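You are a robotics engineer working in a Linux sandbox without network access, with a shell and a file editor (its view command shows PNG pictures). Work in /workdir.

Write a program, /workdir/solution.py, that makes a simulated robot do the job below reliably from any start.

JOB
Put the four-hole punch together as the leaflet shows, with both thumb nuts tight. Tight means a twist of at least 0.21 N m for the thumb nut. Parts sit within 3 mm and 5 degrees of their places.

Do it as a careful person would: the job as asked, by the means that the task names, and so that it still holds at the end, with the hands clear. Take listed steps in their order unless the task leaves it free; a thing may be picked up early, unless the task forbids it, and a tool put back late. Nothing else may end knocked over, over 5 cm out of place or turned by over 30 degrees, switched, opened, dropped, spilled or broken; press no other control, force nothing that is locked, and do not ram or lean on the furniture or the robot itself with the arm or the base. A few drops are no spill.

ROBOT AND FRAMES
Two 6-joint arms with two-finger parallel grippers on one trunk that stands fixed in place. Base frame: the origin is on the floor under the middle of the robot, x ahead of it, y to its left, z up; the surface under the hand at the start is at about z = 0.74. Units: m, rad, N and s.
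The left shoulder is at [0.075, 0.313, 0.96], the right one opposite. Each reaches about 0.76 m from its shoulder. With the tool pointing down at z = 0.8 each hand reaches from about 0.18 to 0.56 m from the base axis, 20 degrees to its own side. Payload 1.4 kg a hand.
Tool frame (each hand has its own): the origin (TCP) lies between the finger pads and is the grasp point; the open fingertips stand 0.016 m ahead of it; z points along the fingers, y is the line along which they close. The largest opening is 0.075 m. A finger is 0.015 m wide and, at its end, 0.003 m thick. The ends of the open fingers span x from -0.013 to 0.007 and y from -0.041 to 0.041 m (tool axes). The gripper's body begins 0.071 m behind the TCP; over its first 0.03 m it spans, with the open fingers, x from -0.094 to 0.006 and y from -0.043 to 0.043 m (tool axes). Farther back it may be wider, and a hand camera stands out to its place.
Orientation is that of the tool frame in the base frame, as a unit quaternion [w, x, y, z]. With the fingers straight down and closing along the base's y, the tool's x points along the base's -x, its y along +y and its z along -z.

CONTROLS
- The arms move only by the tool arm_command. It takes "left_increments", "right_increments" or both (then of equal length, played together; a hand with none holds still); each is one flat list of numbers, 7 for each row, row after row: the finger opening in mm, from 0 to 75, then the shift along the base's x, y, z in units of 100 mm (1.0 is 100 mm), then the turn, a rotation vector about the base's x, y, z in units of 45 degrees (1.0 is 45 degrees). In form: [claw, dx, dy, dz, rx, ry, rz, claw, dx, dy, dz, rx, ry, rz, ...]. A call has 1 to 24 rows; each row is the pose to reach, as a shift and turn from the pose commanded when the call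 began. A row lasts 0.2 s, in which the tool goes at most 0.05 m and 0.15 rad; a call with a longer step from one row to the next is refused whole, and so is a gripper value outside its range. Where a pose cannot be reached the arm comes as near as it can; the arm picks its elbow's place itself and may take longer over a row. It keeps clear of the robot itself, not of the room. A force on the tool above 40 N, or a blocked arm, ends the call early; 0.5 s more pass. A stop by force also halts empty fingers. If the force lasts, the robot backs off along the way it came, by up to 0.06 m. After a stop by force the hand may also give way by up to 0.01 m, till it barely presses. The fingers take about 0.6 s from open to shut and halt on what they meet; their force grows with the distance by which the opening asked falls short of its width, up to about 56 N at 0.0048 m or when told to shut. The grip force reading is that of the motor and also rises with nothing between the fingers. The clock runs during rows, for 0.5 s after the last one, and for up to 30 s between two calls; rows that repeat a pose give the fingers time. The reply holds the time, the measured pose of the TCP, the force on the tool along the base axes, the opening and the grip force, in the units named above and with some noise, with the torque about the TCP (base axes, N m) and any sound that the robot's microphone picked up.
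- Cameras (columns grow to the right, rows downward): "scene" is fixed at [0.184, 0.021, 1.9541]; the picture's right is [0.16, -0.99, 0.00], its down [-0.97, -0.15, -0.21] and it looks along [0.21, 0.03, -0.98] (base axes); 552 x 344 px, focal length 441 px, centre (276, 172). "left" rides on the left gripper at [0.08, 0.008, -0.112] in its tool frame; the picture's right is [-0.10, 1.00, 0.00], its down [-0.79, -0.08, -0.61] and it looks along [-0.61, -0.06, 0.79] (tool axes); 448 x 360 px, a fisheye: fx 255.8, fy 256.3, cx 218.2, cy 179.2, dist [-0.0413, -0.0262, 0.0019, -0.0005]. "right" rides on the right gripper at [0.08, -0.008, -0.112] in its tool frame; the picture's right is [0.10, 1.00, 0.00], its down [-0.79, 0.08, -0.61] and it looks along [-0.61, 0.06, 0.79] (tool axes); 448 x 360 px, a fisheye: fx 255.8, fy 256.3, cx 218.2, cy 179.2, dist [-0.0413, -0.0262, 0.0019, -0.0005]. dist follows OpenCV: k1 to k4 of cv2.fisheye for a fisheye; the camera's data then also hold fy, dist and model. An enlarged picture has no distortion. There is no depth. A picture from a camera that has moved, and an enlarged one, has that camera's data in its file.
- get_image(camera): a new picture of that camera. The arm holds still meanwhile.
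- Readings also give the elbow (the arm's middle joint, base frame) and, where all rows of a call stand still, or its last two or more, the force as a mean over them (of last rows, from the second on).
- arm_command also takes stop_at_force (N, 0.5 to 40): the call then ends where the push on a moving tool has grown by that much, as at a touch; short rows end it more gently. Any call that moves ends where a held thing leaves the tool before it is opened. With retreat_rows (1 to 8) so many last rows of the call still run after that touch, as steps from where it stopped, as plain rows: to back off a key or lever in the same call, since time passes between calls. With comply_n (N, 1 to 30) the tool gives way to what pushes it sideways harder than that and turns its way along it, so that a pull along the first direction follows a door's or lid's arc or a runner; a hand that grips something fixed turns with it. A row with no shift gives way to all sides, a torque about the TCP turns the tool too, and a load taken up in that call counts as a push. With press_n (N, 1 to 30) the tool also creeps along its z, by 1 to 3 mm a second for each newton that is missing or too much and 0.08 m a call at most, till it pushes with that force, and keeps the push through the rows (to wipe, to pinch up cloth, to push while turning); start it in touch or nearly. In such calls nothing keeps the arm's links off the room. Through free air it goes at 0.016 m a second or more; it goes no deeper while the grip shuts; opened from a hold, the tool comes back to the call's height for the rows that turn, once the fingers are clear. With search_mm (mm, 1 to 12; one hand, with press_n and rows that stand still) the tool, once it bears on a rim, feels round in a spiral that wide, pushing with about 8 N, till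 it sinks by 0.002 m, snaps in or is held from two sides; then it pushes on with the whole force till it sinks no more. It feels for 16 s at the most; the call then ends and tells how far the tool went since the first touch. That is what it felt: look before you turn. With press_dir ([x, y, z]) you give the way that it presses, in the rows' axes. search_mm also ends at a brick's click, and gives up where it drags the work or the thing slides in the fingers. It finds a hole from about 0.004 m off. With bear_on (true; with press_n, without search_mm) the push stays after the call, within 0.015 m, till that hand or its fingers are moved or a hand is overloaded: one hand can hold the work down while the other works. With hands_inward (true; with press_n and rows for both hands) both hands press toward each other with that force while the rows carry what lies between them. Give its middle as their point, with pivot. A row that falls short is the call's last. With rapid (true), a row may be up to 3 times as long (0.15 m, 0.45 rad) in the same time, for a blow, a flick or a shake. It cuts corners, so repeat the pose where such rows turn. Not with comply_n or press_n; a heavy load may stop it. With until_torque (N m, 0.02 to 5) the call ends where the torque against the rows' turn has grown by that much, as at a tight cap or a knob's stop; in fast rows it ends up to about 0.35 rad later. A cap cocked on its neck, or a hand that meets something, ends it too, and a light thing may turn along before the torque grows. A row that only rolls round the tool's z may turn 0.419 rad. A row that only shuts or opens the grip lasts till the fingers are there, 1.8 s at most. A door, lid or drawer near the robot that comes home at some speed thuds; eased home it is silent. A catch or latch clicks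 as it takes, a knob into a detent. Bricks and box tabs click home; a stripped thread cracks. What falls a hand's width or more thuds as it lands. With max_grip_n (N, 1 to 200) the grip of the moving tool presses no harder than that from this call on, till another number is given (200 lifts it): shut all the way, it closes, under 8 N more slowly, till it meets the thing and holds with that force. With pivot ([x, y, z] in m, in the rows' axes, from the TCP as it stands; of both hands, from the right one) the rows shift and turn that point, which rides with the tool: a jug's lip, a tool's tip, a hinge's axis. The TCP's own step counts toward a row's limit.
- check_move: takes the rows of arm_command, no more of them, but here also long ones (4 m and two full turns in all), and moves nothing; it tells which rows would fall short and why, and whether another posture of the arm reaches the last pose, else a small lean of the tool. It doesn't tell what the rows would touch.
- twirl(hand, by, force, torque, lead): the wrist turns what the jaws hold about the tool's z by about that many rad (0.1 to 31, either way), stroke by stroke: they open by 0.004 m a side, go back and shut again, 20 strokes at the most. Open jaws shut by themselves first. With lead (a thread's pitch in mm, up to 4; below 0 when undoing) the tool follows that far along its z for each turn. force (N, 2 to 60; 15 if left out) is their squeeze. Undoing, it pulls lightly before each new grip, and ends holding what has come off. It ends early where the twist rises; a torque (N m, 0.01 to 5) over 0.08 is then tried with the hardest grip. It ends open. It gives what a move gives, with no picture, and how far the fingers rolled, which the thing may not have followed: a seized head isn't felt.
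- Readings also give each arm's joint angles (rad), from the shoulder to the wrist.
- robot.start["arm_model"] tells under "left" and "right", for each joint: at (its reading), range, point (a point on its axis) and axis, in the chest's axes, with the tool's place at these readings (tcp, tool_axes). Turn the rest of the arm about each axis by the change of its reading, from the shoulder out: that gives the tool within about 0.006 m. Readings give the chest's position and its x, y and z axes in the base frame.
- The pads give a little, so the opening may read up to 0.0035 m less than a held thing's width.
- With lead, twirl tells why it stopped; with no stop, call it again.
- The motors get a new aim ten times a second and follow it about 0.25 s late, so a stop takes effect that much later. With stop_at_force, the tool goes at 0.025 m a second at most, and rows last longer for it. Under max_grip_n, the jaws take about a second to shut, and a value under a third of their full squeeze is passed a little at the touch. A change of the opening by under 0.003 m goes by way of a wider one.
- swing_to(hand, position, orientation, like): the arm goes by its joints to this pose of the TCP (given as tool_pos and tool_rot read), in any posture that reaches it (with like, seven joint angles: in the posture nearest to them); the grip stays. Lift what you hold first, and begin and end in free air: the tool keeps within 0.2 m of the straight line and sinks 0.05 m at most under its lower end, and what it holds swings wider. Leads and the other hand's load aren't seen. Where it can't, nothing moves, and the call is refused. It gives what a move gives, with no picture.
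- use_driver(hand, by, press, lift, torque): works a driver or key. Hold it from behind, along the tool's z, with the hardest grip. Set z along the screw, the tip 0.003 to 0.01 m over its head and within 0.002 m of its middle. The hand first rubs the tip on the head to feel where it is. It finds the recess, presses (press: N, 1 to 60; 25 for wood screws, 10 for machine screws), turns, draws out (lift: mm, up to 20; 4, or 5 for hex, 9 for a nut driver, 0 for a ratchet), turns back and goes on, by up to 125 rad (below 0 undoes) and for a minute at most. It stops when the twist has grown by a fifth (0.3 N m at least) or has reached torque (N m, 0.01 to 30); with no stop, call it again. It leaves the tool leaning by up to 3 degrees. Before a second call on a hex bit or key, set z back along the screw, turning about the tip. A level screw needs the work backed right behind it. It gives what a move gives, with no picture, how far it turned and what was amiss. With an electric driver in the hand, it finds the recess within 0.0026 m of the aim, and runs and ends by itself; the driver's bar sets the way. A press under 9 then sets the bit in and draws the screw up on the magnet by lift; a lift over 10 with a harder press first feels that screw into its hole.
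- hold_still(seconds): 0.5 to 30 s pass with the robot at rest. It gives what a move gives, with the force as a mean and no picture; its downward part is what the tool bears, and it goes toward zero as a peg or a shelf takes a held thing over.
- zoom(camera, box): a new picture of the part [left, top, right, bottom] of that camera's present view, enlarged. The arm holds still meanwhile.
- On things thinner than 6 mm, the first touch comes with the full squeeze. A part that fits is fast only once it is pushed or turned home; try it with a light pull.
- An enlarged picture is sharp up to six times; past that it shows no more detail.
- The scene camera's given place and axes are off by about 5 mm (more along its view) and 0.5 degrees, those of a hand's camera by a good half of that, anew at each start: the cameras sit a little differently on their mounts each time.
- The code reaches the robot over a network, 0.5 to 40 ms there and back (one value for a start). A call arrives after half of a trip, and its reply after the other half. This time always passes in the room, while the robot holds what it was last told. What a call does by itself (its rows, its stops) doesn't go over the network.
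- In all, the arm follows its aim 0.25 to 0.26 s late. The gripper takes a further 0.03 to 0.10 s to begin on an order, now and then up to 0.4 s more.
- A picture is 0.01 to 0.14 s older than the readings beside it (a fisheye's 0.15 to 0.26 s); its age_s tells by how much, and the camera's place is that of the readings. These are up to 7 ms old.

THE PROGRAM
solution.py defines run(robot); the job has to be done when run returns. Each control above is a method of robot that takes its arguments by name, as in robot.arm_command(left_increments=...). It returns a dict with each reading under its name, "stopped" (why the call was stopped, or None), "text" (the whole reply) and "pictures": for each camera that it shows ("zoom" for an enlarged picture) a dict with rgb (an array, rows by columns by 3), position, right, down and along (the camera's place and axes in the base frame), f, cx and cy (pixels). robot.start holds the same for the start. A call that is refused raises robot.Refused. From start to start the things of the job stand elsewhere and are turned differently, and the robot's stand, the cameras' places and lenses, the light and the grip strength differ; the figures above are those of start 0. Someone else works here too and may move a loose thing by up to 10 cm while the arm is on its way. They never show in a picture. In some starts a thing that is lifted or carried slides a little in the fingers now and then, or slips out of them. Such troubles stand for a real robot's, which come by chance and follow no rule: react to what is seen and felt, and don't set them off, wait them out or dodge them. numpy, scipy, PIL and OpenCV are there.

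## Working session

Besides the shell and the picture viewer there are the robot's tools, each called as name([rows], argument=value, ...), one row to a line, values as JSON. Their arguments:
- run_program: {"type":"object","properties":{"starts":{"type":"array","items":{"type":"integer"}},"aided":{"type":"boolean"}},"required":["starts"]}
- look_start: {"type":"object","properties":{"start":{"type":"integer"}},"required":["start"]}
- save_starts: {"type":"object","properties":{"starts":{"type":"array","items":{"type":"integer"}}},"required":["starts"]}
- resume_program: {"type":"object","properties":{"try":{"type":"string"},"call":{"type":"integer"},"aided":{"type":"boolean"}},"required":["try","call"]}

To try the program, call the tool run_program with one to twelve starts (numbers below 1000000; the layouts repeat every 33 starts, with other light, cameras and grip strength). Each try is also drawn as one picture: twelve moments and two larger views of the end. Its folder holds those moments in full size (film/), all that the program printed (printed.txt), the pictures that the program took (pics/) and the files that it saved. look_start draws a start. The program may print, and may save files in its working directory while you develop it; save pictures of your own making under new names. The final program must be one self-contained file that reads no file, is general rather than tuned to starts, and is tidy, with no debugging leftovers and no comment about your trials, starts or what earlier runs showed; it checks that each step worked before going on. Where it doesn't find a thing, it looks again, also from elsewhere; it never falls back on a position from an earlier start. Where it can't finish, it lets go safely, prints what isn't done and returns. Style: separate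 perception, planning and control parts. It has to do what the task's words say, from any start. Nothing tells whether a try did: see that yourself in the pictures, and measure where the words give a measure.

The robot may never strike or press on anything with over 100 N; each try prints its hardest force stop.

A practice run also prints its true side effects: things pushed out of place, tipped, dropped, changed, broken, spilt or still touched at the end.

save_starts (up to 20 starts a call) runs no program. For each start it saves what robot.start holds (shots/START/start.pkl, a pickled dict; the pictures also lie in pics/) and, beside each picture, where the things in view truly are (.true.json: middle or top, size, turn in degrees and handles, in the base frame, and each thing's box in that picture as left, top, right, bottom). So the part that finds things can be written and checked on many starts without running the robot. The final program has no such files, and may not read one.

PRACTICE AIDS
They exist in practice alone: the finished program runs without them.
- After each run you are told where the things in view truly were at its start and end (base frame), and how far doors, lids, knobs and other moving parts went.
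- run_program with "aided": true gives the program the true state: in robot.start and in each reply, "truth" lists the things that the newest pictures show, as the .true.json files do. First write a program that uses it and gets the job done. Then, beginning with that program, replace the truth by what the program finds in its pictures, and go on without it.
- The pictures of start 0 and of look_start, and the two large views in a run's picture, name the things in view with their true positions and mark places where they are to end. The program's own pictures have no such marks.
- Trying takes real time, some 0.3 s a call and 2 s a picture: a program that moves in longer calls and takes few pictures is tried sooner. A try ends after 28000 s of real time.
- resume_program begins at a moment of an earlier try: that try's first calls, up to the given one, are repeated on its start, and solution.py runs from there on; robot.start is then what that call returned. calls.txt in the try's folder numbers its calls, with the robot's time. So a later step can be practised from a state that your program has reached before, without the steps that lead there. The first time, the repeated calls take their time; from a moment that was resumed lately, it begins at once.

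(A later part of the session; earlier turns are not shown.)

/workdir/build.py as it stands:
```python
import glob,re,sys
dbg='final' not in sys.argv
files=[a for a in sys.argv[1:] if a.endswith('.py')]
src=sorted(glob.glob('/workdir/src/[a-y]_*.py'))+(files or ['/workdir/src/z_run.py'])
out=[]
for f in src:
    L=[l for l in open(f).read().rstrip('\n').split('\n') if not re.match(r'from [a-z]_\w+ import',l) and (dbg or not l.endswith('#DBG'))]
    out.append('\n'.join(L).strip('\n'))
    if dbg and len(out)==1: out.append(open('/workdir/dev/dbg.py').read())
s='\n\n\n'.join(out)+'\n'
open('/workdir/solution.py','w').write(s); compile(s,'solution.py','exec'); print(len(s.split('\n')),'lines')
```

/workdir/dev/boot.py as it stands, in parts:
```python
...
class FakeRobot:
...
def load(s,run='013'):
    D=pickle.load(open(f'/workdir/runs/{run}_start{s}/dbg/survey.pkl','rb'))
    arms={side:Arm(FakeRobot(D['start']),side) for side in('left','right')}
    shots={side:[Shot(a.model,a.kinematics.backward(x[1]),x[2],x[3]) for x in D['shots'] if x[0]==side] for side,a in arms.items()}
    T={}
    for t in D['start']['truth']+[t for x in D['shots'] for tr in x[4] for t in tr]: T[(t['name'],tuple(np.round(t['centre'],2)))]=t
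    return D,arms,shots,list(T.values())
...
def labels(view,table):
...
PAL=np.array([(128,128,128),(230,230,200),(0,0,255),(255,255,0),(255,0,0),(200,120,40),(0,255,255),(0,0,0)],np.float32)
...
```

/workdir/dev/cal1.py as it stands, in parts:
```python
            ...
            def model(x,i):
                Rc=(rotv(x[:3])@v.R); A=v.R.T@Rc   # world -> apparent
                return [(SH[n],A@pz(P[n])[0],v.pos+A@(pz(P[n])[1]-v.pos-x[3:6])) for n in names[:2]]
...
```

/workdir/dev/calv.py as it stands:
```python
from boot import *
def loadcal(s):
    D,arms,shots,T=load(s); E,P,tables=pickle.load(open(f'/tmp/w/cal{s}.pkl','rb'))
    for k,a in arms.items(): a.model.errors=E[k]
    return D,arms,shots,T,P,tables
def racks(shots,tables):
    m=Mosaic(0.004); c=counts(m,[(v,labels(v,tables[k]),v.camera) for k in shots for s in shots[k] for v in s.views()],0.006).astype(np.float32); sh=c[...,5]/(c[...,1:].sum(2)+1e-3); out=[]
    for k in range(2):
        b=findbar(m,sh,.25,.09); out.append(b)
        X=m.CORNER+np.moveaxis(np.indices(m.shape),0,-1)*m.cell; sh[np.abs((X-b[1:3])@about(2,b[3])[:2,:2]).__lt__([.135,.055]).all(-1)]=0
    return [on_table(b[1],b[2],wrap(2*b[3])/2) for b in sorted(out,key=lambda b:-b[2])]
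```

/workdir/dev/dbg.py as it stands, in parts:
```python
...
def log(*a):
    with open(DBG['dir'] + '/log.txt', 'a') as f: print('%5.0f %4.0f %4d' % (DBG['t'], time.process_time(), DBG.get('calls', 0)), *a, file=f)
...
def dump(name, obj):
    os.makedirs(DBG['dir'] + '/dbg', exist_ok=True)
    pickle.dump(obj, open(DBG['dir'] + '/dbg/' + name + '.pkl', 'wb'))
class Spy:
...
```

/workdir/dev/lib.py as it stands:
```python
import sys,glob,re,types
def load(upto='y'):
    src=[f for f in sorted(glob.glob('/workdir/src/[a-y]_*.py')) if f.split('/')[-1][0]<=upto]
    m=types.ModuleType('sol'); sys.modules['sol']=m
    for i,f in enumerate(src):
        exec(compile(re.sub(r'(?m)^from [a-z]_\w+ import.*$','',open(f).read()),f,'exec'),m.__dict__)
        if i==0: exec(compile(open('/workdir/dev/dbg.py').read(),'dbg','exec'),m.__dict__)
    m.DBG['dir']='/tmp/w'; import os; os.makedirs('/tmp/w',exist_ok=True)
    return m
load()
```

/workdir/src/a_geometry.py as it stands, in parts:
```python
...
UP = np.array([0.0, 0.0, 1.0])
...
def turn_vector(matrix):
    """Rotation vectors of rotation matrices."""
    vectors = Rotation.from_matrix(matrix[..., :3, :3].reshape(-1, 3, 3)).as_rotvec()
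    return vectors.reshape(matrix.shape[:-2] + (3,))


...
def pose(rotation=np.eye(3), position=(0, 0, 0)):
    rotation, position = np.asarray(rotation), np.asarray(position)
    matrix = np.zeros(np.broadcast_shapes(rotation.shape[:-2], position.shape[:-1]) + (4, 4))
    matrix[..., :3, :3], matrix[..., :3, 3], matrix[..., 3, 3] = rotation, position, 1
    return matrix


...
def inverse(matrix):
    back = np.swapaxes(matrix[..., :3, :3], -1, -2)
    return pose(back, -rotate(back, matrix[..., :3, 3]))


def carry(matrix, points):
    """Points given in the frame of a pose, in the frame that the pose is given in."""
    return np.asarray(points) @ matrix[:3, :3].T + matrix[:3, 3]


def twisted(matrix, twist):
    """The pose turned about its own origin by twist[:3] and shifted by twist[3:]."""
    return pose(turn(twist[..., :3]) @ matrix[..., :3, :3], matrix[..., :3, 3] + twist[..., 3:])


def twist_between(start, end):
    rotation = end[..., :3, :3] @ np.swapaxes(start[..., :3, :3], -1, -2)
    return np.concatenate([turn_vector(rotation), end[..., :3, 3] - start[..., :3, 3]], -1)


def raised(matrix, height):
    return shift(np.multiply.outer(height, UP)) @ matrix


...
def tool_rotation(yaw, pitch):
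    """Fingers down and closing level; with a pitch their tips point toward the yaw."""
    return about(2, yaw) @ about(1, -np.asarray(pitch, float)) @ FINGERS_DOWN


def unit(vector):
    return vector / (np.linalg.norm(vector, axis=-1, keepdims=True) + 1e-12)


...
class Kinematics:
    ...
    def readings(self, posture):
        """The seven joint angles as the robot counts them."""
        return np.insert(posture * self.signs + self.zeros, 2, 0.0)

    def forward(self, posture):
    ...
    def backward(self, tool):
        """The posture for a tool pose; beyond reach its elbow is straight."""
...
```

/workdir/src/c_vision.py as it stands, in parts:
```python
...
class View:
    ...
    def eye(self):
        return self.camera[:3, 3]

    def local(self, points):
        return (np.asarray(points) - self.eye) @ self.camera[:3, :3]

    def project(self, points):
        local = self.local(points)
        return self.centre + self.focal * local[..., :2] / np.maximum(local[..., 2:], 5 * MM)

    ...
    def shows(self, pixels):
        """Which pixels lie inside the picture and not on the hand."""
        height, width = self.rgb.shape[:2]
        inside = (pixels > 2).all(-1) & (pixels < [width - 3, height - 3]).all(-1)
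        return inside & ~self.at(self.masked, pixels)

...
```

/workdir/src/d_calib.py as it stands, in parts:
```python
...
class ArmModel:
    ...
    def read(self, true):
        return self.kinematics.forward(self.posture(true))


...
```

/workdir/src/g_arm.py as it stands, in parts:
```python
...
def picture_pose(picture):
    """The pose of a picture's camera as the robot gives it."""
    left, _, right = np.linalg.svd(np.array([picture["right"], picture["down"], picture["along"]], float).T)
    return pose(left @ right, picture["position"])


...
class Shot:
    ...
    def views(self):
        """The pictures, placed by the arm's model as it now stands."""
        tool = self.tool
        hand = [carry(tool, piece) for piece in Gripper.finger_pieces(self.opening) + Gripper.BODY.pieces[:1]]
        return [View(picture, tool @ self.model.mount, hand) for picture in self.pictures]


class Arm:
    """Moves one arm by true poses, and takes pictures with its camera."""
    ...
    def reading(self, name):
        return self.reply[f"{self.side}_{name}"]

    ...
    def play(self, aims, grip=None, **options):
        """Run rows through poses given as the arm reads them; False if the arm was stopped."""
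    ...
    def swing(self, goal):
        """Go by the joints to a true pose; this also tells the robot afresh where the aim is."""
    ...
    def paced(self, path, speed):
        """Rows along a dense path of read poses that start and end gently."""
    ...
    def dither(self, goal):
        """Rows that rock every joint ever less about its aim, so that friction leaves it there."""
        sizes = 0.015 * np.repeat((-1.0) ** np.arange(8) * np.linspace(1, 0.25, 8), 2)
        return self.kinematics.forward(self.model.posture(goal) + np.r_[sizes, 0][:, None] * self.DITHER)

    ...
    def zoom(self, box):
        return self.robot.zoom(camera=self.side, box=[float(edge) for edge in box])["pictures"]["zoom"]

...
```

View /tmp/w/a.png

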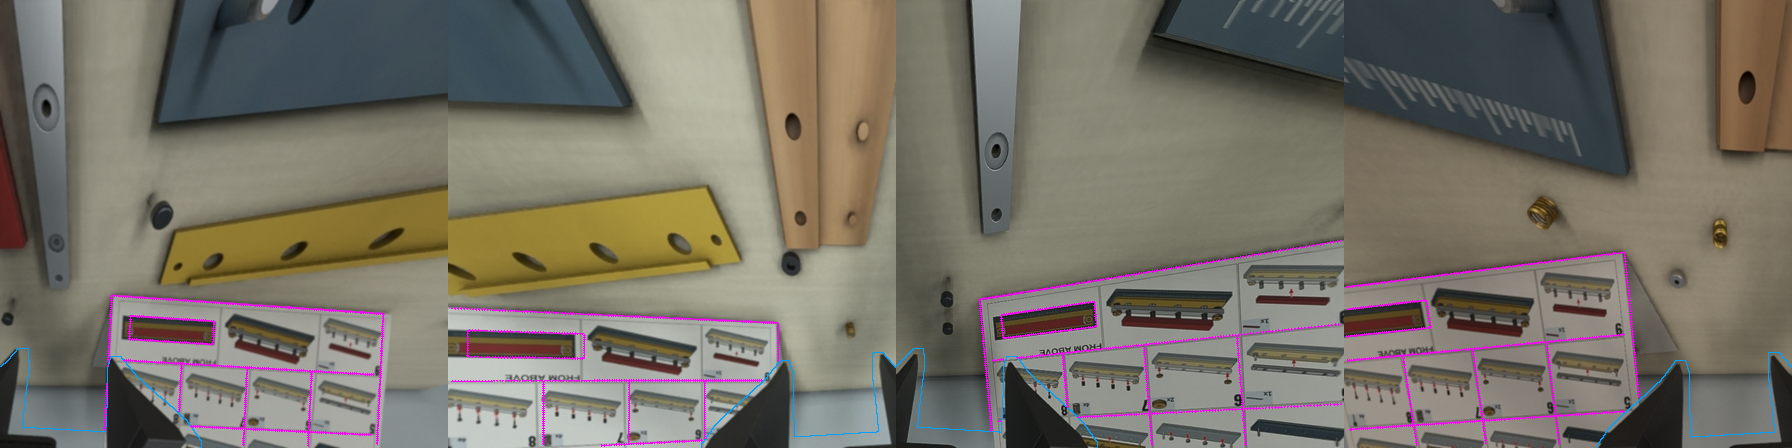

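```bash
cd /workdir/dev && cat > /tmp/v9.py <<'E'
import sys; sys.path.insert(0,'/workdir/dev')
from calv import *
import random; random.seed(1)
rows={}
for s in (0,1,2,3,6,8,13,15,16,18):
    D,arms,shots,T,P,tables=loadcal(s); V=[(k,v) for k in shots for sh in shots[k] for v in sh.views()]
    tb=[t for t in T if t['name']=='punch base'][0]; d=np.r_[carry(P['punch base'],[0,-.013,0])[:2]-tb['centre'][:2],0]
    for name in('punch die','spacer collar','punch pin','return spring','thumb nut'):
        C=[t for t in T if t['name']==name]
        for rep in range(2):
            if not C: continue
            t=random.choice(C); c=np.array(t['centre'])+d
            W=[(k,v) for k,v in V if v.shows(v.project(c[None]))[0] and v.local(c)[2]>.1 and np.linalg.norm(c-v.eye)<.45]
            if not W: continue
            k,v=random.choice(W); L=PAL[labels(v,tables[k])].astype(np.uint8); r=unit(c-v.eye); a=unit(np.cross(r,UP)); b=np.cross(r,a)
            g=np.linspace(-.032,.032,80); px=v.project(c+g[None,:,None]*a+g[:,None,None]*b).astype(np.float32)
            rows.setdefault(name,[]).append(np.vstack([cv2.remap(v.rgb,px[...,0],px[...,1],cv2.INTER_LINEAR),cv2.remap(L,px[...,0],px[...,1],cv2.INTER_NEAREST)]))
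cv2.imwrite('/tmp/w/a.png',np.vstack([np.hstack(r+[r[0]*0]*(20-len(r))) for r in rows.values()])[:,:,::-1])
E
OMP_NUM_THREADS=1 python3 /tmp/v9.py
```

```text
(no output)
```

View /tmp/w/a.png

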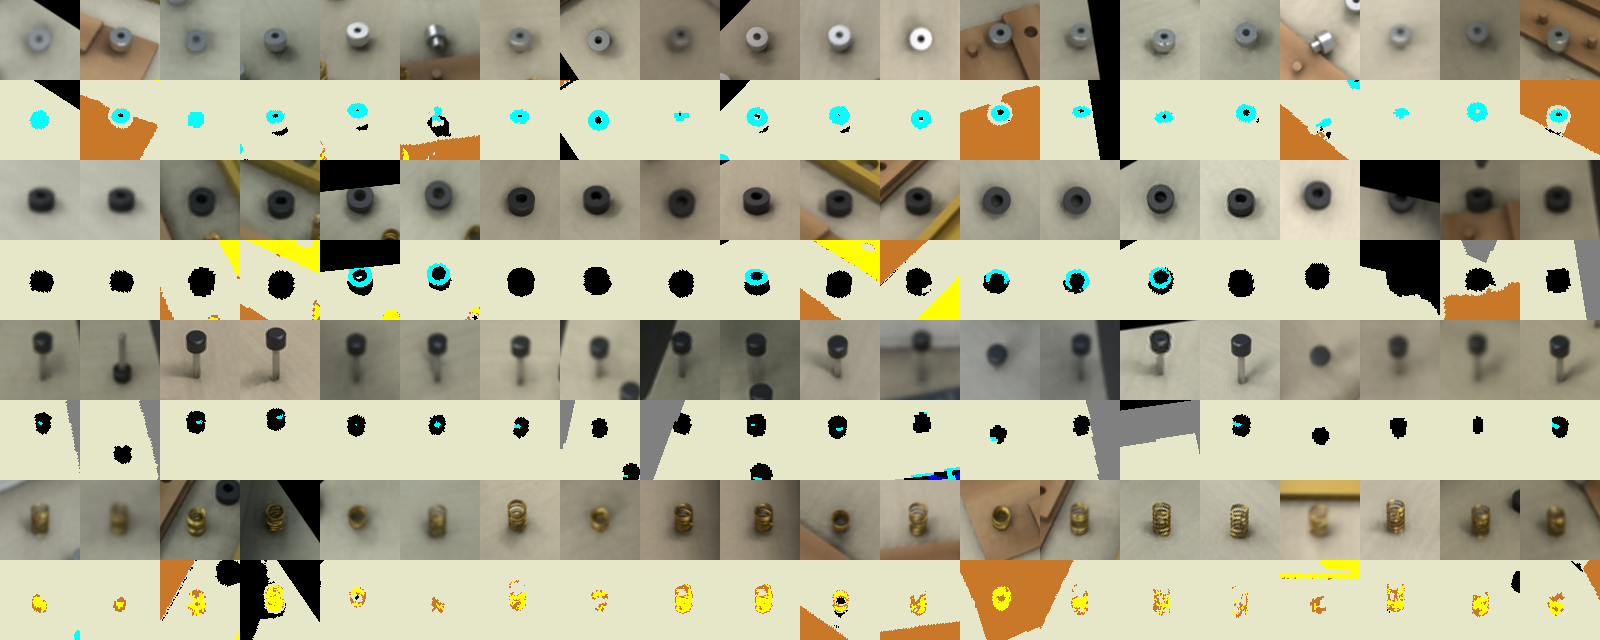

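```bash
cd /workdir && cat > exp/lag.py <<'E'
def run(robot):
    robot=Spy(robot); a=Arm(robot,'right'); K=a.kinematics; rng=np.random.default_rng(0); L=[]
    up=np.full(6,.004); down=-up.copy()
    for pi,(r,az,pitch) in enumerate(((.33,.3,0),(.45,.4,0),(.58,0,.6))):
        T=pose(tool_rotation(az,pitch),[.06+r*np.cos(az),-.3+r*np.sin(az),.87]); a.swing(T); goal=T
        for i in range(12):
            goal=twisted(T,np.r_[rng.normal(0,.02,3)*(i<3),rng.normal(0,.012 if i<3 else .004,3)]) if i%3!=2 or i<3 else raised(goal,-.008)
            for k in range(3):
                q0=K.backward(a.read); qg=K.backward(goal); d=qg-q0
                cmd=qg+np.where(d>3e-4,up,np.where(d<-3e-4,down,(up+down)/2))
                rows=a.paced(K.forward(cmd)[None],.1)[-2 if k==0 else -1:]
                a.play(rows); q1=K.backward(a.read); e=cmd-q1; m=q1-q0
                L.append((pi,i,k,q0,qg,cmd,q1,(a.read[:3,3]-goal[:3,3])*1e3))
                up=np.where((m>1e-3)|(e>up),e,up); down=np.where((m<-1e-3)|(e<down),e,down)
        q1=K.backward(a.read); a.reply=robot.hold_still(seconds=3); log('creep',(K.backward(a.read)-q1)*1e3)
    dump('lag',L)
E
python3 build.py exp/lag.py
```

```text
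924 lines
```

run_program(starts=[8,15])

```text
start 8: the program ran to its end; ended at 101 s after 114 calls; force stops 0; side effects: none; picture: runs/014_start8/film.png
truly, at the start (base frame, m): punch base middle [0.537, -0.041, 0.773], turned 101.0 degrees; punch die middle [0.401, 0.008, 0.748], turned -18.0 degrees; return spring middle [0.367, -0.041, 0.753], turned 36.0 degrees; punch pin middle [0.69, -0.366, 0.764], turned 124.0 degrees; punch die middle [0.364, 0.11, 0.748], turned -180.0 degrees; return spring middle [0.768, 0.29, 0.753], turned 84.0 degrees; punch pin middle [0.478, -0.516, 0.764], turned -108.0 degrees; punch die middle [0.329, -0.001, 0.748], turned -21.0 degrees; return spring middle [0.403, 0.38, 0.753], turned -179.0 degrees; punch pin middle [0.638, -0.161, 0.764], turned -115.0 degrees; punch die middle [0.324, 0.266, 0.748], turned -8.0 degrees; return spring middle [0.661, 0.296, 0.753], turned -8.0 degrees; punch pin middle [0.734, -0.299, 0.764], turned 15.0 degrees; spacer collar middle [0.427, 0.245, 0.746], turned 2.0 degrees; spacer collar middle [0.491, 0.436, 0.746], turned -162.0 degrees; paper bed middle [0.48, 0.188, 0.749], turned 0.0 degrees
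truly, at the end (base frame, m): punch base middle [0.537, -0.041, 0.773], turned 101.0 degrees; punch die middle [0.401, 0.008, 0.748], turned -18.0 degrees; return spring middle [0.367, -0.041, 0.753], turned 36.0 degrees; punch pin middle [0.69, -0.366, 0.764], turned 124.0 degrees; punch die middle [0.364, 0.11, 0.748], turned -180.0 degrees; return spring middle [0.768, 0.29, 0.753], turned 84.0 degrees; punch die middle [0.329, -0.001, 0.748], turned -21.0 degrees; return spring middle [0.403, 0.38, 0.753], turned -179.0 degrees; punch pin middle [0.638, -0.161, 0.764], turned -115.0 degrees; punch die middle [0.324, 0.266, 0.748], turned -8.0 degrees; return spring middle [0.661, 0.296, 0.753], turned -8.0 degrees; punch pin middle [0.734, -0.299, 0.764], turned 15.0 degrees; spacer collar middle [0.427, 0.245, 0.746], turned 2.0 degrees; spacer collar middle [0.491, 0.436, 0.746], turned -162.0 degrees; paper bed middle [0.48, 0.188, 0.749], turned 0.0 degrees; guide bar middle [0.488, -0.273, 0.748], turned -179.0 degrees

start 15: the program ran to its end; ended at 102 s after 114 calls; force stops 0; side effects: none; picture: runs/014_start15/film.png
truly, at the start (base frame, m): punch base middle [0.469, -0.061, 0.773], turned -89.0 degrees; punch die middle [0.287, 0.368, 0.748], turned -116.0 degrees; return spring middle [0.636, 0.019, 0.753], turned 118.0 degrees; punch pin middle [0.429, -0.385, 0.764], turned -114.0 degrees; punch die middle [0.595, -0.037, 0.748], turned 0.0 degrees; return spring middle [0.382, 0.237, 0.753], turned 177.0 degrees; punch pin middle [0.293, -0.146, 0.764], turned 112.0 degrees; punch die middle [0.547, 0.422, 0.748], turned 113.0 degrees; return spring middle [0.679, 0.247, 0.753], turned 131.0 degrees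; punch pin middle [0.612, -0.213, 0.764], turned -174.0 degrees; punch die middle [0.507, 0.244, 0.748], turned -1.0 degrees; return spring middle [0.664, 0.318, 0.753], turned -142.0 degrees; punch pin middle [0.642, -0.44, 0.764], turned 44.0 degrees; spacer collar middle [0.389, 0.424, 0.746], turned 101.0 degrees; spacer collar middle [0.317, 0.063, 0.746], turned -177.0 degrees; paper bed middle [0.444, 0.179, 0.749], turned 1.0 degrees
truly, at the end (base frame, m): punch base middle [0.469, -0.061, 0.773], turned -89.0 degrees; punch die middle [0.287, 0.368, 0.748], turned -116.0 degrees; return spring middle [0.636, 0.019, 0.753], turned 118.0 degrees; punch pin middle [0.429, -0.385, 0.764], turned -114.0 degrees; punch die middle [0.595, -0.037, 0.748], turned 0.0 degrees; return spring middle [0.382, 0.237, 0.753], turned 177.0 degrees; punch pin middle [0.293, -0.146, 0.764], turned 112.0 degrees; punch die middle [0.547, 0.422, 0.748], turned 113.0 degrees; return spring middle [0.679, 0.247, 0.753], turned 131.0 degrees; punch pin middle [0.612, -0.213, 0.764], turned -174.0 degrees; punch die middle [0.507, 0.244, 0.748], turned -1.0 degrees; return spring middle [0.664, 0.318, 0.753], turned -142.0 degrees; punch pin middle [0.642, -0.44, 0.764], turned 44.0 degrees; spacer collar middle [0.389, 0.424, 0.746], turned 101.0 degrees; spacer collar middle [0.317, 0.063, 0.746], turned -177.0 degrees; paper bed middle [0.444, 0.179, 0.749], turned 1.0 degrees
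```

```bash
cd /workdir && cat > /tmp/l1.py <<'E'
import pickle,numpy as np,sys
np.set_printoptions(precision=1,suppress=True,linewidth=200)
for s in(8,15):
    L=pickle.load(open(f'runs/{sys.argv[1]}_start{s}/dbg/lag.pkl','rb'))
    for pi in range(3):
        X=[l for l in L if l[0]==pi and l[1]>0]; e=np.array([l[5]-l[6] for l in X])*1e3; m=np.array([l[6]-l[3] for l in X])*1e3
        print(s,pi,'up',np.array([[e[m[:,j]>1.5,j].mean(),e[m[:,j]>1.5,j].std()] for j in range(6)]).T.ravel(),'down',np.array([[e[m[:,j]<-1.5,j].mean(),e[m[:,j]<-1.5,j].std()] for j in range(6)]).T.ravel())
        print('    rms xyz by iteration',[np.sqrt(np.mean([l[7]**2 for l in X if l[2]==k],0)) for k in range(3)])
    if s==8:
      for l in [l for l in L if l[0]==1][9:21]: print(l[1],l[2],'want',(l[4]-l[3])*1e3,'moved',(l[6]-l[3])*1e3,'lag',(l[5]-l[6])*1e3,l[7])
E
python3 /tmp/l1.py 014 2>/dev/null; cat runs/014_start8/log.txt
```

```text
8 0 up [1.3 3.8 2.4 3.6 2.2 2.1 2.9 2.7 4.  3.2 5.9 2.9] down [-1.5 -4.7 -3.6 -4.4 -1.5 -2.1  2.5  4.7  5.   3.6  2.5  3.1]
    rms xyz by iteration [array([1.3, 1.5, 1.1]), array([0.8, 0.6, 0.9]), array([0.6, 0.6, 0.9])]
8 1 up [ 0.9  5.1 -1.7  4.8 -0.4  2.9  2.5  8.1  9.1  9.4  5.   3.5] down [-1.6 -4.4 -6.4  0.3 -1.2 -1.7  1.5  6.3 13.   5.9  3.1  3.1]
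    rms xyz by iteration [array([0.9, 2. , 1.7]), array([0.9, 0.9, 1.3]), array([1.6, 0.8, 2.8])]
8 2 up [0.2 8.9 2.  3.3 0.5 2.7 2.2 4.1 8.3 5.8 2.  1.9] down [-1.3 -8.9 -5.9 -2.4 -1.2 -2.1  1.4  4.1  8.2  6.   3.3  3. ]
    rms xyz by iteration [array([1.1, 0.9, 2. ]), array([0.8, 0.6, 1.6]), array([1.5, 0.8, 2.8])]
3 0 want [ -10.4  101.7 -170.1   60.1  -38.5   -0.6] moved [  -9.6   99.8 -172.6   63.6  -34.6   -0.8] lag [ -2.1   9.4 -10.6   5.8  -6.3   0.6] [-0.5  0.9  1.5]
3 1 want [-0.8  1.9  2.5 -3.5 -3.9  0.2] moved [-2.9  4.3 -4.8  0.2  2.   2.9] lag [ -0.    7.   -3.3   2.1 -12.2  -1.4] [0.6 0.2 0.7]
3 2 want [ 2.  -2.4  7.3 -3.7 -5.9 -2.7] moved [  3.4  -2.9   6.   -4.6 -12.6  -3.4] lag [-0.8  7.5 -2.   3.  -5.5 -0.7] [ 0.7 -0.2  0.5]
4 0 want [ -1.5  20.4  -3.5 -14.2   6.7   0.8] moved [-1.9 22.3  0.2 -8.8  2.8  1.8] lag [-0.4  5.6 -7.  -2.3 -1.6 -1.8] [-1.8 -1.7 -1.3]
4 1 want [ 0.4 -1.9 -3.7 -5.4  3.9 -1.1] moved [  4.    8.6 -29.2   4.6  -1.2  -5.9] lag [ -4.   -4.9  18.4 -12.3   3.6   3.1] [2.2 2.  1.3]
4 2 want [ -3.6 -10.5  25.4  -9.9   5.1   4.9] moved [ -7.7  -2.8  36.  -16.7   9.5   3.4] lag [  0.1 -12.5   7.9  -5.5  -0.8   4.5] [-1.1 -1.6 -5.7]
5 0 want [  4.1  -6.4  18.9 -23.9  -4.3   1.5] moved [  5.5  -4.7  12.4 -18.7  -6.3   0.7] lag [ -1.2 -14.2  14.4 -10.7   1.2   5.2] [0.1 0.4 0.9]
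5 1 want [-1.4 -1.7  6.5 -5.2  2.   0.7] moved [-1.5 -0.6  0.7 -0.1 -0.   1.5] lag [ -1.1 -15.3  20.2 -15.8   3.2   4.5] [ 0.3 -0.3  1. ]
5 2 want [ 0.1 -1.1  5.8 -5.1  2.  -0.8] moved [ -2.1  -6.5  18.9 -15.1   3.5  -1.9] lag [ 1.  -9.8  7.1 -5.8  1.6  4.2] [-0.  -0.7 -0.8]
6 0 want [  -6.7   56.3 -184.7  130.8   -1.6    9.9] moved [  -2.8   34.3 -156.7  108.6   -2.7    8.7] lag [ -2.9  17.1 -20.9  16.7   2.3   5.7] [0.2 1.9 2.7]
6 1 want [ -3.9  22.  -28.   22.1   1.1   1.3] moved [ -3.2  25.  -29.2  26.6   0.3   1.2] lag [ -3.6  14.1 -19.8  12.2   3.1   5.8] [-1.1 -0.2 -0.9]
6 2 want [-0.7 -3.   1.2 -4.5  0.8  0.1] moved [  1.   -6.6   5.3 -10.8  -0.3   0.9] lag [-5.4 -6.2  2.9  0.6  4.3  4.1] [0.6 0.9 0.4]
15 0 up [-0.1  1.9  4.8  1.5  1.8  1.3  2.6  2.5  4.5  4.2  2.3  3.9] down [-1.1 -8.  -0.  -4.4 -0.5 -1.9  1.8  4.6  3.4  3.   3.8  2.1]
    rms xyz by iteration [array([1.2, 0.9, 1.1]), array([0.9, 0.5, 0.7]), array([1.1, 0.7, 1.1])]
15 1 up [ 1.5  5.7  2.  -0.2  1.9  0.5  2.1  5.3  8.8  5.6  2.9  1.6] down [-1.6 -7.8  2.  -0.8 -1.4 -1.9  2.6  3.5  8.2  6.2  2.3  2.3]
    rms xyz by iteration [array([1. , 1.8, 2.4]), array([1.1, 1.1, 1.7]), array([1.3, 1.1, 1.3])]
15 2 up [1.9 3.2 1.4 0.5 0.6 1.3 1.9 4.7 7.  6.4 4.  2.3] down [-1.4 -8.6  0.8 -1.8 -2.1 -2.4  2.1  2.8  8.9  6.7  2.9  1.9]
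    rms xyz by iteration [array([1.2, 1.4, 3.5]), array([0.7, 0.7, 1.4]), array([1.2, 0.8, 2.2])]
   34    0   38 creep [ 0.  -0.6  1.3 -0.5 -2.  -2. ]
   68    1   76 creep [-0.2  1.1 -2.9  1.7  0.   0.2]
  101    1  114 creep [-2.5 -2.7  3.  -2.9  3.9  3.3]
```

```bash
cd /workdir/dev && cat > /tmp/l2.py <<'E'
import sys; sys.path.insert(0,'/workdir/dev')
from boot import *
np.set_printoptions(precision=2)
D,arms,shots,T=load(8)
print({k:v for k,v in D['shots'][0][3][0].items() if k!='rgb'}); print({k:v for k,v in D['start'].items() if k.startswith('left')})
for side in arms:
    X=[x for x in D['shots'] if x[0]==side]
    M=np.array([inverse(x[1])@picture_pose(x[3][0]) for x in X]); tw=twist_between(arms[side].model.mount,M)*1e3; print(tw.mean(0),tw.std(0))
    print(np.std([twist_between(picture_pose(x[3][0]),picture_pose(x[3][1])) for x in X],0)*1e3)
st=pickle.load(open('/workdir/runs/011_start10/log.pkl','rb')); print(type(st),len(st))
import glob
for f in sorted(glob.glob('/workdir/shots/*/start.pkl'))[:6]:
    S=pickle.load(open(f,'rb')); a=Arm(FakeRobot(S),'left'); q=a.kinematics.readings(a.kinematics.backward(a.read)); print((q-S['left_joint angles'])*1e3,(np.array(S['arm_model']['left']['at'])-S['left_joint angles'])*1e3, a.model.mount[:3,3]*1e3,turn_vector(a.model.mount)*1e3)
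E
python3 /tmp/l2.py
```

```text
{'position': array([0.22, 0.47, 1.05]), 'right': array([-0.65,  0.76, -0.01]), 'down': array([0.64, 0.55, 0.53]), 'along': array([ 0.41,  0.34, -0.85]), 'f': 178.5, 'cx': 382.6, 'cy': 382.6, 'age_s': 0.182}
{'left_tool_pos': [0.2722, 0.4541, 0.9609], 'left_tool_rot': [0.0, -0.001, 1.0, 0.006], 'left_wrist_force': [-0.2, 0.2, 0.4], 'left_moment': [0.03, 0.0, 0.0], 'left_gripper_width': 0.0751, 'left_gripper_force': 0.0, 'left_joint angles': [-0.536, 0.098, 0.0, 1.798, 1.237, 1.581, -0.536], 'left_elbow': [0.1002, 0.3252, 1.2219]}
[ 0.63  0.62 -0.83 -0.24  0.05  0.02] [0.77 0.84 0.73 0.27 0.37 0.18]
[0. 0. 0. 0. 0. 0.]
[-0.04  0.7  -0.52 -0.01  0.03  0.15] [1.37 0.38 0.41 0.13 0.16 0.17]
[0.   0.01 0.01 0.   0.   0.  ]
<class 'tuple'> 2
[-0.42 -0.45  0.   -0.07  0.48 -0.81 -0.52] [-0.11 -0.86  0.    0.51 -0.28  0.25  0.59] [  80.62    6.85 -112.22] [-498.94 -545.02 1599.68]
[ 0.83 -0.66  0.   -1.07  0.55 -0.83  0.86] [-0.34  0.15  0.   -0.76 -0.08 -0.88  0.44] [  79.09    7.73 -111.74] [-494.27 -547.17 1600.39]
[-0.36  1.07  0.    0.05  0.64 -1.45 -0.36] [-0.38  0.47  0.    0.69  0.26 -0.01  0.15] [  79.52    6.9  -112.  ] [-498.47 -547.38 1600.24]
[-0.57 -1.28  0.    3.33 -2.49  0.58 -0.59] [-0.86  0.86  0.   -0.24  0.37  0.81 -0.35] [  80.81    7.5  -112.26] [-496.5  -546.73 1601.84]
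[ 1.65 -0.18  0.    0.68 -0.33 -0.33 -0.36] [ 0.65 -0.27  0.   -0.37  0.92 -0.06 -0.65] [  79.95    6.82 -112.31] [-495.68 -545.68 1600.11]
[ 1.34 -0.91  0.    0.66  1.13 -0.31  1.32] [ 0.64 -0.04  0.    0.84  0.   -0.84 -0.47] [  80.19    7.27 -111.74] [-496.18 -549.05 1602.58]
```

```bash
cd /workdir && cat > exp/lag.py <<'E'
def run(robot):
    robot=Spy(robot); a=Arm(robot,'right'); K=a.kinematics; rng=np.random.default_rng(0); L=[]; B=[]; ms=[]
    M=a.model.mount
    def meas():
        p=a.zoom([180,140,260,220]); a.reply=robot.last; c=picture_pose(p); ms.append(twist_between(M,inverse(a.read)@c)); return K.backward(c@inverse(M))
    for _ in range(10): meas()
    M=twisted(M,np.mean(ms,0))
    jr=lambda:(np.array(a.reading('joint angles'))[K.JOINTS]-K.zeros)*K.signs
    for pi,(r,az,pitch) in enumerate(((.33,.3,0),(.44,.4,0),(.56,0,.6))):
        T=pose(tool_rotation(az,pitch),[.06+r*np.cos(az),-.3+r*np.sin(az),.87]); a.swing(T); goal=T; qc=K.backward(T); E=[]
        for s in(.02,.024,.028,-.02,-.024,-.028,.02,-.02):
            cmd=qc+s*np.array([.6,1,-1,1,1,1]); a.play(K.forward(np.array([cmd,cmd]))); q=meas(); E.append(cmd-q); B.append((pi,s,cmd-q,jr()-q))
        d=np.abs(E[1]+E[2]-E[4]-E[5])/4; g=(E[1]+E[2]+E[4]+E[5])/4; q1=q
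        for i in range(9):
            goal=twisted(T,np.r_[rng.normal(0,.02,3)*(i<2),rng.normal(0,.012 if i<2 else .002,3)]) if i%3!=2 else raised(goal,-.008)
            for k in range(3):
                q0=q1; qg=K.backward(goal); w=qg-q0
                cmd=qg+g+d*np.clip(w/3e-4,-1,1)
                a.play(a.paced(K.forward(cmd)[None],.1)[-2 if k==0 else -1:]); q1=meas(); e=cmd-q1; m=q1-q0
                L.append((pi,i,k,q0,qg,cmd,q1,(K.forward(q1)[:3,3]-goal[:3,3])*1e3))
                g=np.where(abs(m)>5e-4,e-d*np.sign(m),np.clip(g,e-d,e+d))
        a.reply=robot.hold_still(seconds=3); log('creep',(meas()-q1)*1e3)
    dump('lag',L); dump('back',B)
E
python3 build.py exp/lag.py
```

```text
931 lines
```

run_program(starts=[8])

```text
start 8: the program crashed; ended at 0 s after 1 calls; force stops 0; side effects: none; picture: runs/015_start8/film.png
truly, at the start (base frame, m): punch base middle [0.537, -0.041, 0.773], turned 101.0 degrees; punch die middle [0.401, 0.008, 0.748], turned -18.0 degrees; return spring middle [0.367, -0.041, 0.753], turned 36.0 degrees; punch pin middle [0.69, -0.366, 0.764], turned 124.0 degrees; punch die middle [0.364, 0.11, 0.748], turned -180.0 degrees; return spring middle [0.768, 0.29, 0.753], turned 84.0 degrees; punch pin middle [0.478, -0.516, 0.764], turned -108.0 degrees; punch die middle [0.329, -0.001, 0.748], turned -21.0 degrees; return spring middle [0.403, 0.38, 0.753], turned -179.0 degrees; punch pin middle [0.638, -0.161, 0.764], turned -115.0 degrees; punch die middle [0.324, 0.266, 0.748], turned -8.0 degrees; return spring middle [0.661, 0.296, 0.753], turned -8.0 degrees; punch pin middle [0.734, -0.299, 0.764], turned 15.0 degrees; spacer collar middle [0.427, 0.245, 0.746], turned 2.0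 degrees; spacer collar middle [0.491, 0.436, 0.746], turned -162.0 degrees; paper bed middle [0.48, 0.188, 0.749], turned 0.0 degrees
truly, at the end (base frame, m): punch base middle [0.537, -0.041, 0.773], turned 101.0 degrees; punch die middle [0.401, 0.008, 0.748], turned -18.0 degrees; return spring middle [0.367, -0.041, 0.753], turned 36.0 degrees; punch pin middle [0.69, -0.366, 0.764], turned 124.0 degrees; punch die middle [0.364, 0.11, 0.748], turned -180.0 degrees; return spring middle [0.768, 0.29, 0.753], turned 84.0 degrees; punch pin middle [0.478, -0.516, 0.764], turned -108.0 degrees; punch die middle [0.329, -0.001, 0.748], turned -21.0 degrees; return spring middle [0.403, 0.38, 0.753], turned -179.0 degrees; punch pin middle [0.638, -0.161, 0.764], turned -115.0 degrees; punch die middle [0.324, 0.266, 0.748], turned -8.0 degrees; return spring middle [0.661, 0.296, 0.753], turned -8.0 degrees; punch pin middle [0.734, -0.299, 0.764], turned 15.0 degrees; spacer collar middle [0.427, 0.245, 0.746], turned 2.0 degrees; spacer collar middle [0.491, 0.436, 0.746], turned -162.0 degrees; paper bed middle [0.48, 0.188, 0.749], turned 0.0 degrees
Traceback (most recent call last):
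  File "solution.py", line 913, in run
    for _ in range(10): meas()
                        ~~~~^^
  File "solution.py", line 912, in meas
    p=a.zoom([180,140,260,220]); a.reply=robot.last; c=picture_pose(p); ms.append(twist_between(M,inverse(a.read)@c)); return K.backward(c@inverse(M))
                                                                                                          ^^^^^^
  File "solution.py", line 807, in read
    rotation = Rotation.from_quat(self.reading("tool_rot"), scalar_first=True)
                                  ~~~~~~~~~~~~^^^^^^^^^^^^
  File "solution.py", line 803, in reading
    return self.reply[f"{self.side}_{name}"]
           ~~~~~~~~~~^^^^^^^^^^^^^^^^^^^^^^^
KeyError: 'right_tool_rot'
```

```bash
cd /workdir && sed -i 's/for s in(8,15)/for s in(8,)/' /tmp/l1.py && python3 /tmp/l1.py 015 2>/dev/null; cat runs/015_start8/log.txt; python3 -c "
import pickle,numpy as np
np.set_printoptions(precision=1,suppress=True,linewidth=200)
for b in pickle.load(open('runs/015_start8/dbg/back.pkl','rb')): print(b[0],b[1],b[2]*1e3,b[3]*1e3)"
```

```text
cat: runs/015_start8/log.txt: No such file or directory
Traceback (most recent call last):
  File "<string>", line 4, in <module>
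    for b in pickle.load(open('runs/015_start8/dbg/back.pkl','rb')): print(b[0],b[1],b[2]*1e3,b[3]*1e3)
                         ~~~~^^^^^^^^^^^^^^^^^^^^^^^^^^^^^^^^^^^^^
FileNotFoundError: [Errno 2] No such file or directory: 'runs/015_start8/dbg/back.pkl'
```

```bash
cd /workdir && sed -i 's/a.reply=robot.last; c=picture_pose(p)/c=picture_pose(p)/; s/for _ in range(10): meas()/for _ in range(10): a.reply=robot.hold_still(seconds=.5); meas()/' exp/lag.py && python3 build.py exp/lag.py
```

```text
931 lines
```

run_program(starts=[8])

```text
start 8: the program ran to its end; ended at 114 s after 239 calls; force stops 0; side effects: none; picture: runs/016_start8/film.png
truly, at the start (base frame, m): punch base middle [0.537, -0.041, 0.773], turned 101.0 degrees; punch die middle [0.401, 0.008, 0.748], turned -18.0 degrees; return spring middle [0.367, -0.041, 0.753], turned 36.0 degrees; punch pin middle [0.69, -0.366, 0.764], turned 124.0 degrees; punch die middle [0.364, 0.11, 0.748], turned -180.0 degrees; return spring middle [0.768, 0.29, 0.753], turned 84.0 degrees; punch pin middle [0.478, -0.516, 0.764], turned -108.0 degrees; punch die middle [0.329, -0.001, 0.748], turned -21.0 degrees; return spring middle [0.403, 0.38, 0.753], turned -179.0 degrees; punch pin middle [0.638, -0.161, 0.764], turned -115.0 degrees; punch die middle [0.324, 0.266, 0.748], turned -8.0 degrees; return spring middle [0.661, 0.296, 0.753], turned -8.0 degrees; punch pin middle [0.734, -0.299, 0.764], turned 15.0 degrees; spacer collar middle [0.427, 0.245, 0.746], turned 2.0 degrees; spacer collar middle [0.491, 0.436, 0.746], turned -162.0 degrees; paper bed middle [0.48, 0.188, 0.749], turned 0.0 degrees
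truly, at the end (base frame, m): punch base middle [0.537, -0.041, 0.773], turned 101.0 degrees; punch die middle [0.401, 0.008, 0.748], turned -18.0 degrees; return spring middle [0.367, -0.041, 0.753], turned 36.0 degrees; punch pin middle [0.69, -0.366, 0.764], turned 124.0 degrees; punch die middle [0.364, 0.11, 0.748], turned -180.0 degrees; return spring middle [0.768, 0.29, 0.753], turned 84.0 degrees; punch die middle [0.329, -0.001, 0.748], turned -21.0 degrees; return spring middle [0.403, 0.38, 0.753], turned -179.0 degrees; punch pin middle [0.638, -0.161, 0.764], turned -115.0 degrees; punch die middle [0.324, 0.266, 0.748], turned -8.0 degrees; return spring middle [0.661, 0.296, 0.753], turned -8.0 degrees; punch pin middle [0.734, -0.299, 0.764], turned 15.0 degrees; spacer collar middle [0.427, 0.245, 0.746], turned 2.0 degrees; spacer collar middle [0.491, 0.436, 0.746], turned -162.0 degrees; paper bed middle [0.48, 0.188, 0.749], turned 0.0 degrees; guide bar middle [0.488, -0.273, 0.748], turned -179.0 degrees
```

```bash
cd /workdir && python3 /tmp/l1.py 016 2>/dev/null; cat runs/016_start8/log.txt; python3 -c "
import pickle,numpy as np
np.set_printoptions(precision=1,suppress=True,linewidth=200)
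for b in pickle.load(open('runs/016_start8/dbg/back.pkl','rb')): print(b[0],b[1],b[2]*1e3,b[3]*1e3)"
```

```text
8 0 up [0.9 3.7 2.4 3.1 2.6 1.9 1.8 2.3 2.6 3.9 2.4 2.3] down [-0.4 -9.  -1.9 -2.3 -3.3 -2.5  2.1  2.6  2.7  2.7  2.4  2.5]
    rms xyz by iteration [array([1.4, 1.1, 1.2]), array([0.9, 0.9, 0.7]), array([1.3, 1.2, 0.6])]
8 1 up [ 1.5  3.4 -5.4  2.   5.6  2.3  1.3  3.7  6.1  4.8  1.8  3. ] down [-1.9 -4.9 -1.4  3.4 -2.7 -2.   1.4  5.7  8.4  4.3  2.   2.6]
    rms xyz by iteration [array([1.4, 1.5, 2.6]), array([1.1, 1. , 2.3]), array([1.1, 1. , 1.2])]
8 2 up [ 1.5  7.5 -3.9  5.2  1.8  2.2  1.3  3.   4.6  5.2  2.7  1.8] down [-0.5 -7.7 -6.9  1.9 -4.3 -2.6  1.5  5.6  6.6  4.9  2.5  2.1]
    rms xyz by iteration [array([1.1, 0.6, 3.6]), array([1.1, 0.6, 4. ]), array([0.7, 0.6, 1.4])]
3 0 want [-21.7 -34.3 113.4 -79.2 -36.3  20.4] moved [-20.8 -32.7 116.  -78.7 -38.3  17. ] lag [ -3.1  -4.5 -11.    7.2  -3.6   8.9] [-0.9 -0.2 -1.2]
3 1 want [-0.8 -1.5 -2.6 -0.5  2.   3.4] moved [-1.2 -2.2 -8.5  2.3  4.3  6.6] lag [-2.6 -3.8 -7.8  4.4  5.3  5.7] [0.8 0.4 1.7]
3 2 want [ 0.4  0.7  5.9 -2.8 -2.3 -3.2] moved [ 1.9 -1.5  5.5 -4.3 -3.3 -0.3] lag [ 0.3 10.1 -4.6  3.2 -4.8 -4.4] [0.5 0.6 1. ]
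4 0 want [ -9.   18.4 -18.8   4.7   1.    4.7] moved [-10.7  35.3 -19.7   9.8   5.1   7.4] lag [-2.4  4.9 -6.4  0.9  2.3  0.1] [-2.3 -1.2 -6.7]
4 1 want [  1.7 -16.9   0.9  -5.1  -4.1  -2.7] moved [ 1.5 -7.9 -4.6 -4.3 -6.6 -5.6] lag [  2.1 -15.8   1.8  -2.7  -6.4  -4.3] [ 0.5 -0.2 -2.6]
4 2 want [ 0.1 -9.   5.5 -0.8  2.5  2.8] moved [  0.9 -15.8  10.2  -7.7   2.8   6.1] lag [ 0.2 -9.  -0.1  4.2  4.5 -0.3] [0.9 0.6 1.6]
5 0 want [ -0.8   9.   22.9 -23.   -0.2  -3.3] moved [ -2.8  -1.   41.  -29.4  -5.4  -5.5] lag [ -2.1  12.7 -18.1  10.6  -0.2  -5.3] [-1.3 -2.3  0.2]
5 1 want [  2.1  10.1 -18.    6.4   5.2   2.2] moved [  2.9  30.  -34.7  15.2  10.4   4.4] lag [ 1.5  4.5 -4.2  4.6  5.7 -0.3] [-0.3  1.1 -4.5]
5 2 want [ -0.8 -19.9  16.7  -8.8  -5.2  -2.2] moved [ -3.2 -14.9  14.5  -9.   -7.4  -8.7] lag [ -0.5 -12.2   0.8   2.   -3.4  -1. ] [ 0.5 -1.  -1.7]
6 0 want [ 10.1 -13.7 -16.8  27.9   2.1  -1.2] moved [ 11.6 -20.   -6.7  21.5   2.9  -2.5] lag [  2.4  -5.9 -12.   11.2   7.    0.4] [-0.7  0.6  0.3]
6 1 want [ -1.5   6.4 -10.1   6.4  -0.8   1.4] moved [ -2.8  14.3 -35.4  21.7  -3.8   7.1] lag [-0.7 -2.1 13.3 -4.  -1.2  1.9] [ 2.2 -0.5  2.6]
6 2 want [  1.3  -7.9  25.3 -15.2   3.   -5.7] moved [  3.3 -16.8  45.8 -24.9   5.3 -12.3] lag [ 1.7 -5.  -4.5  2.9  7.8  1.3] [-2.5  0.6 -1. ]
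   45    1   93 creep [ 0.   0.5  0.   0.  -0.5 -0.1]
   80    2  166 creep [-0.1  0.1 -0.2 -0.8  0.8 -0.4]
  114    2  239 creep [-0.1  0.6  0.2  0.1  0.4 -0.2]
0 0.02 [  1.8   7.8 -11.2   9.    8.9   4.8] [-1.3  1.7 -4.   1.4  0.7  0.9]
0 0.024 [-0.1  5.2 -6.8  4.9  3.2  2.4] [-0.6  0.1 -2.7  2.3 -0.  -0.5]
0 0.028 [ 0.9  9.7 -9.6 10.1  7.6  6. ] [-0.   0.6 -2.5  1.5  0.3  1.2]
0 -0.02 [-3.6 -5.  -3.   0.9 -4.8 -2.3] [-0.8  0.9 -1.9  2.2 -1.   0.9]
0 -0.024 [-3.3 -9.4  1.2 -2.7 -4.5 -2.5] [ 0.9  0.5 -1.6  2.7  0.3  0.6]
0 -0.028 [-2.7 -3.2 -4.   2.3 -2.8 -2. ] [-0.   0.7 -2.8  2.6  1.   0.1]
0 0.02 [  4.5  10.4 -11.4   6.1   6.5   0.2] [-0.6  0.3 -2.3  2.5  0.3 -0.7]
0 -0.02 [-3.7 -5.4  1.2 -6.4 -2.3 -4.6] [-0.8  0.5 -3.7  1.9  1.5  1.6]
1 0.02 [ 2.9  8.6 -9.5  6.8  2.5  4.4] [-1.2  1.5 -4.7  3.6  0.3  0.5]
1 0.024 [  2.3  12.9 -14.4  11.5   6.5   7.5] [-0.2  1.8 -5.6  4.2  0.3 -0.3]
1 0.028 [  2.6   7.1 -10.7   5.4   2.8  -0.1] [-0.3  3.  -4.9  4.2  0.6  0. ]
1 -0.02 [ -3.4  -0.1 -14.2   7.7  -4.5   1.1] [-0.5 -0.2 -1.4  0.4 -0.7  0.3]
1 -0.024 [-1.  -4.4 -7.3  3.5 -8.6 -3.3] [ 0.3  1.5 -5.5  2.2 -0.8 -0.2]
1 -0.028 [ -2.9   1.  -12.3   8.   -4.5  -3.7] [-0.2  1.9 -3.6  3.7  1.3  0.4]
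1 0.02 [1.2 3.8 0.2 1.4 5.5 4.2] [-1.   1.7 -4.   3.2  1.3  0.3]
1 -0.02 [ -1.9 -13.6   3.9  -4.9  -6.3  -3.8] [-1.   2.3 -5.3  3.9 -0.5 -0.6]
2 0.02 [ 1.4  5.  -1.6 -0.5  6.2  1.6] [-0.6  0.2 -1.4  2.4 -2.  -1.3]
2 0.024 [ 0.3  5.1 -1.2 -1.2  2.7  2.1] [-0.2  0.4 -1.   1.8 -0.4  1.1]
2 0.028 [ 1.7  8.3 -4.8  3.1  5.1  5.4] [ 0.9 -0.5 -0.6  2.1 -0.1  0.4]
2 -0.02 [ -1.7 -10.    1.9  -8.1  -4.6  -1.1] [ 0.3 -0.7 -1.9  1.8 -0.7 -0.1]
2 -0.024 [-1.9 -8.1 -1.8 -4.5 -6.5 -3.3] [ 0.4  0.2 -0.7  1.4  0.4 -0.3]
2 -0.028 [-3.5 -5.9 -7.6  3.4 -1.8 -3.9] [-0.8 -0.6 -1.4  2.3 -1.9  0.1]
2 0.02 [ -1.5  10.7 -15.8  14.6   9.2   6.4] [-1.6 -1.1 -1.6  2.6  0.   0.5]
2 -0.02 [ -5.2  -3.7 -12.4   0.6  -2.2  -1.9] [-0.2  0.5 -3.2  2.6 -1.4  1.1]
```

```bash
cd /workdir && cat > exp/lag.py <<'E'
def run(robot):
    robot=Spy(robot); a=Arm(robot,'right'); K=a.kinematics; M=a.model.mount; L=[]
    meas=lambda:picture_pose(a.zoom([180,140,260,220]))@inverse(M)
    T=pose(tool_rotation(0,0),[.44,-.3,.87]); a.swing(T)
    for ax,step in((3,3e-4),(4,3e-4),(5,3e-4),(2,2e-3)):
        a.play(a.dither(T)); T0=meas(); R=[]
        for i in list(range(1,17))+list(range(15,-9,-1)):
            a.play([twisted(T,np.eye(6)[ax]*step*i)]); R.append(np.r_[i*step,twist_between(T0,meas())]*1e3)
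        L.append(np.array(R))
    dump('ramp',L)
E
python3 build.py exp/lag.py
```

```text
918 lines
```

run_program(starts=[8])

```text
start 8: the program ran to its end; ended at 137 s after 329 calls; force stops 0; side effects: none; picture: runs/017_start8/film.png
truly, at the start (base frame, m): punch base middle [0.537, -0.041, 0.773], turned 101.0 degrees; punch die middle [0.401, 0.008, 0.748], turned -18.0 degrees; return spring middle [0.367, -0.041, 0.753], turned 36.0 degrees; punch pin middle [0.69, -0.366, 0.764], turned 124.0 degrees; punch die middle [0.364, 0.11, 0.748], turned -180.0 degrees; return spring middle [0.768, 0.29, 0.753], turned 84.0 degrees; punch pin middle [0.478, -0.516, 0.764], turned -108.0 degrees; punch die middle [0.329, -0.001, 0.748], turned -21.0 degrees; return spring middle [0.403, 0.38, 0.753], turned -179.0 degrees; punch pin middle [0.638, -0.161, 0.764], turned -115.0 degrees; punch die middle [0.324, 0.266, 0.748], turned -8.0 degrees; return spring middle [0.661, 0.296, 0.753], turned -8.0 degrees; punch pin middle [0.734, -0.299, 0.764], turned 15.0 degrees; spacer collar middle [0.427, 0.245, 0.746], turned 2.0 degrees; spacer collar middle [0.491, 0.436, 0.746], turned -162.0 degrees; paper bed middle [0.48, 0.188, 0.749], turned 0.0 degrees
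truly, at the end (base frame, m): punch base middle [0.537, -0.041, 0.773], turned 101.0 degrees; punch die middle [0.401, 0.008, 0.748], turned -18.0 degrees; return spring middle [0.367, -0.041, 0.753], turned 36.0 degrees; punch pin middle [0.69, -0.366, 0.764], turned 124.0 degrees; punch die middle [0.364, 0.11, 0.748], turned -180.0 degrees; return spring middle [0.768, 0.29, 0.753], turned 84.0 degrees; punch pin middle [0.478, -0.516, 0.764], turned -108.0 degrees; punch die middle [0.329, -0.001, 0.748], turned -21.0 degrees; return spring middle [0.403, 0.38, 0.753], turned -179.0 degrees; punch pin middle [0.638, -0.161, 0.764], turned -115.0 degrees; punch die middle [0.324, 0.266, 0.748], turned -8.0 degrees; return spring middle [0.661, 0.296, 0.753], turned -8.0 degrees; punch pin middle [0.734, -0.299, 0.764], turned 15.0 degrees; spacer collar middle [0.427, 0.245, 0.746], turned 2.0 degrees; spacer collar middle [0.491, 0.436, 0.746], turned -162.0 degrees; paper bed middle [0.48, 0.188, 0.749], turned 0.0 degrees
```

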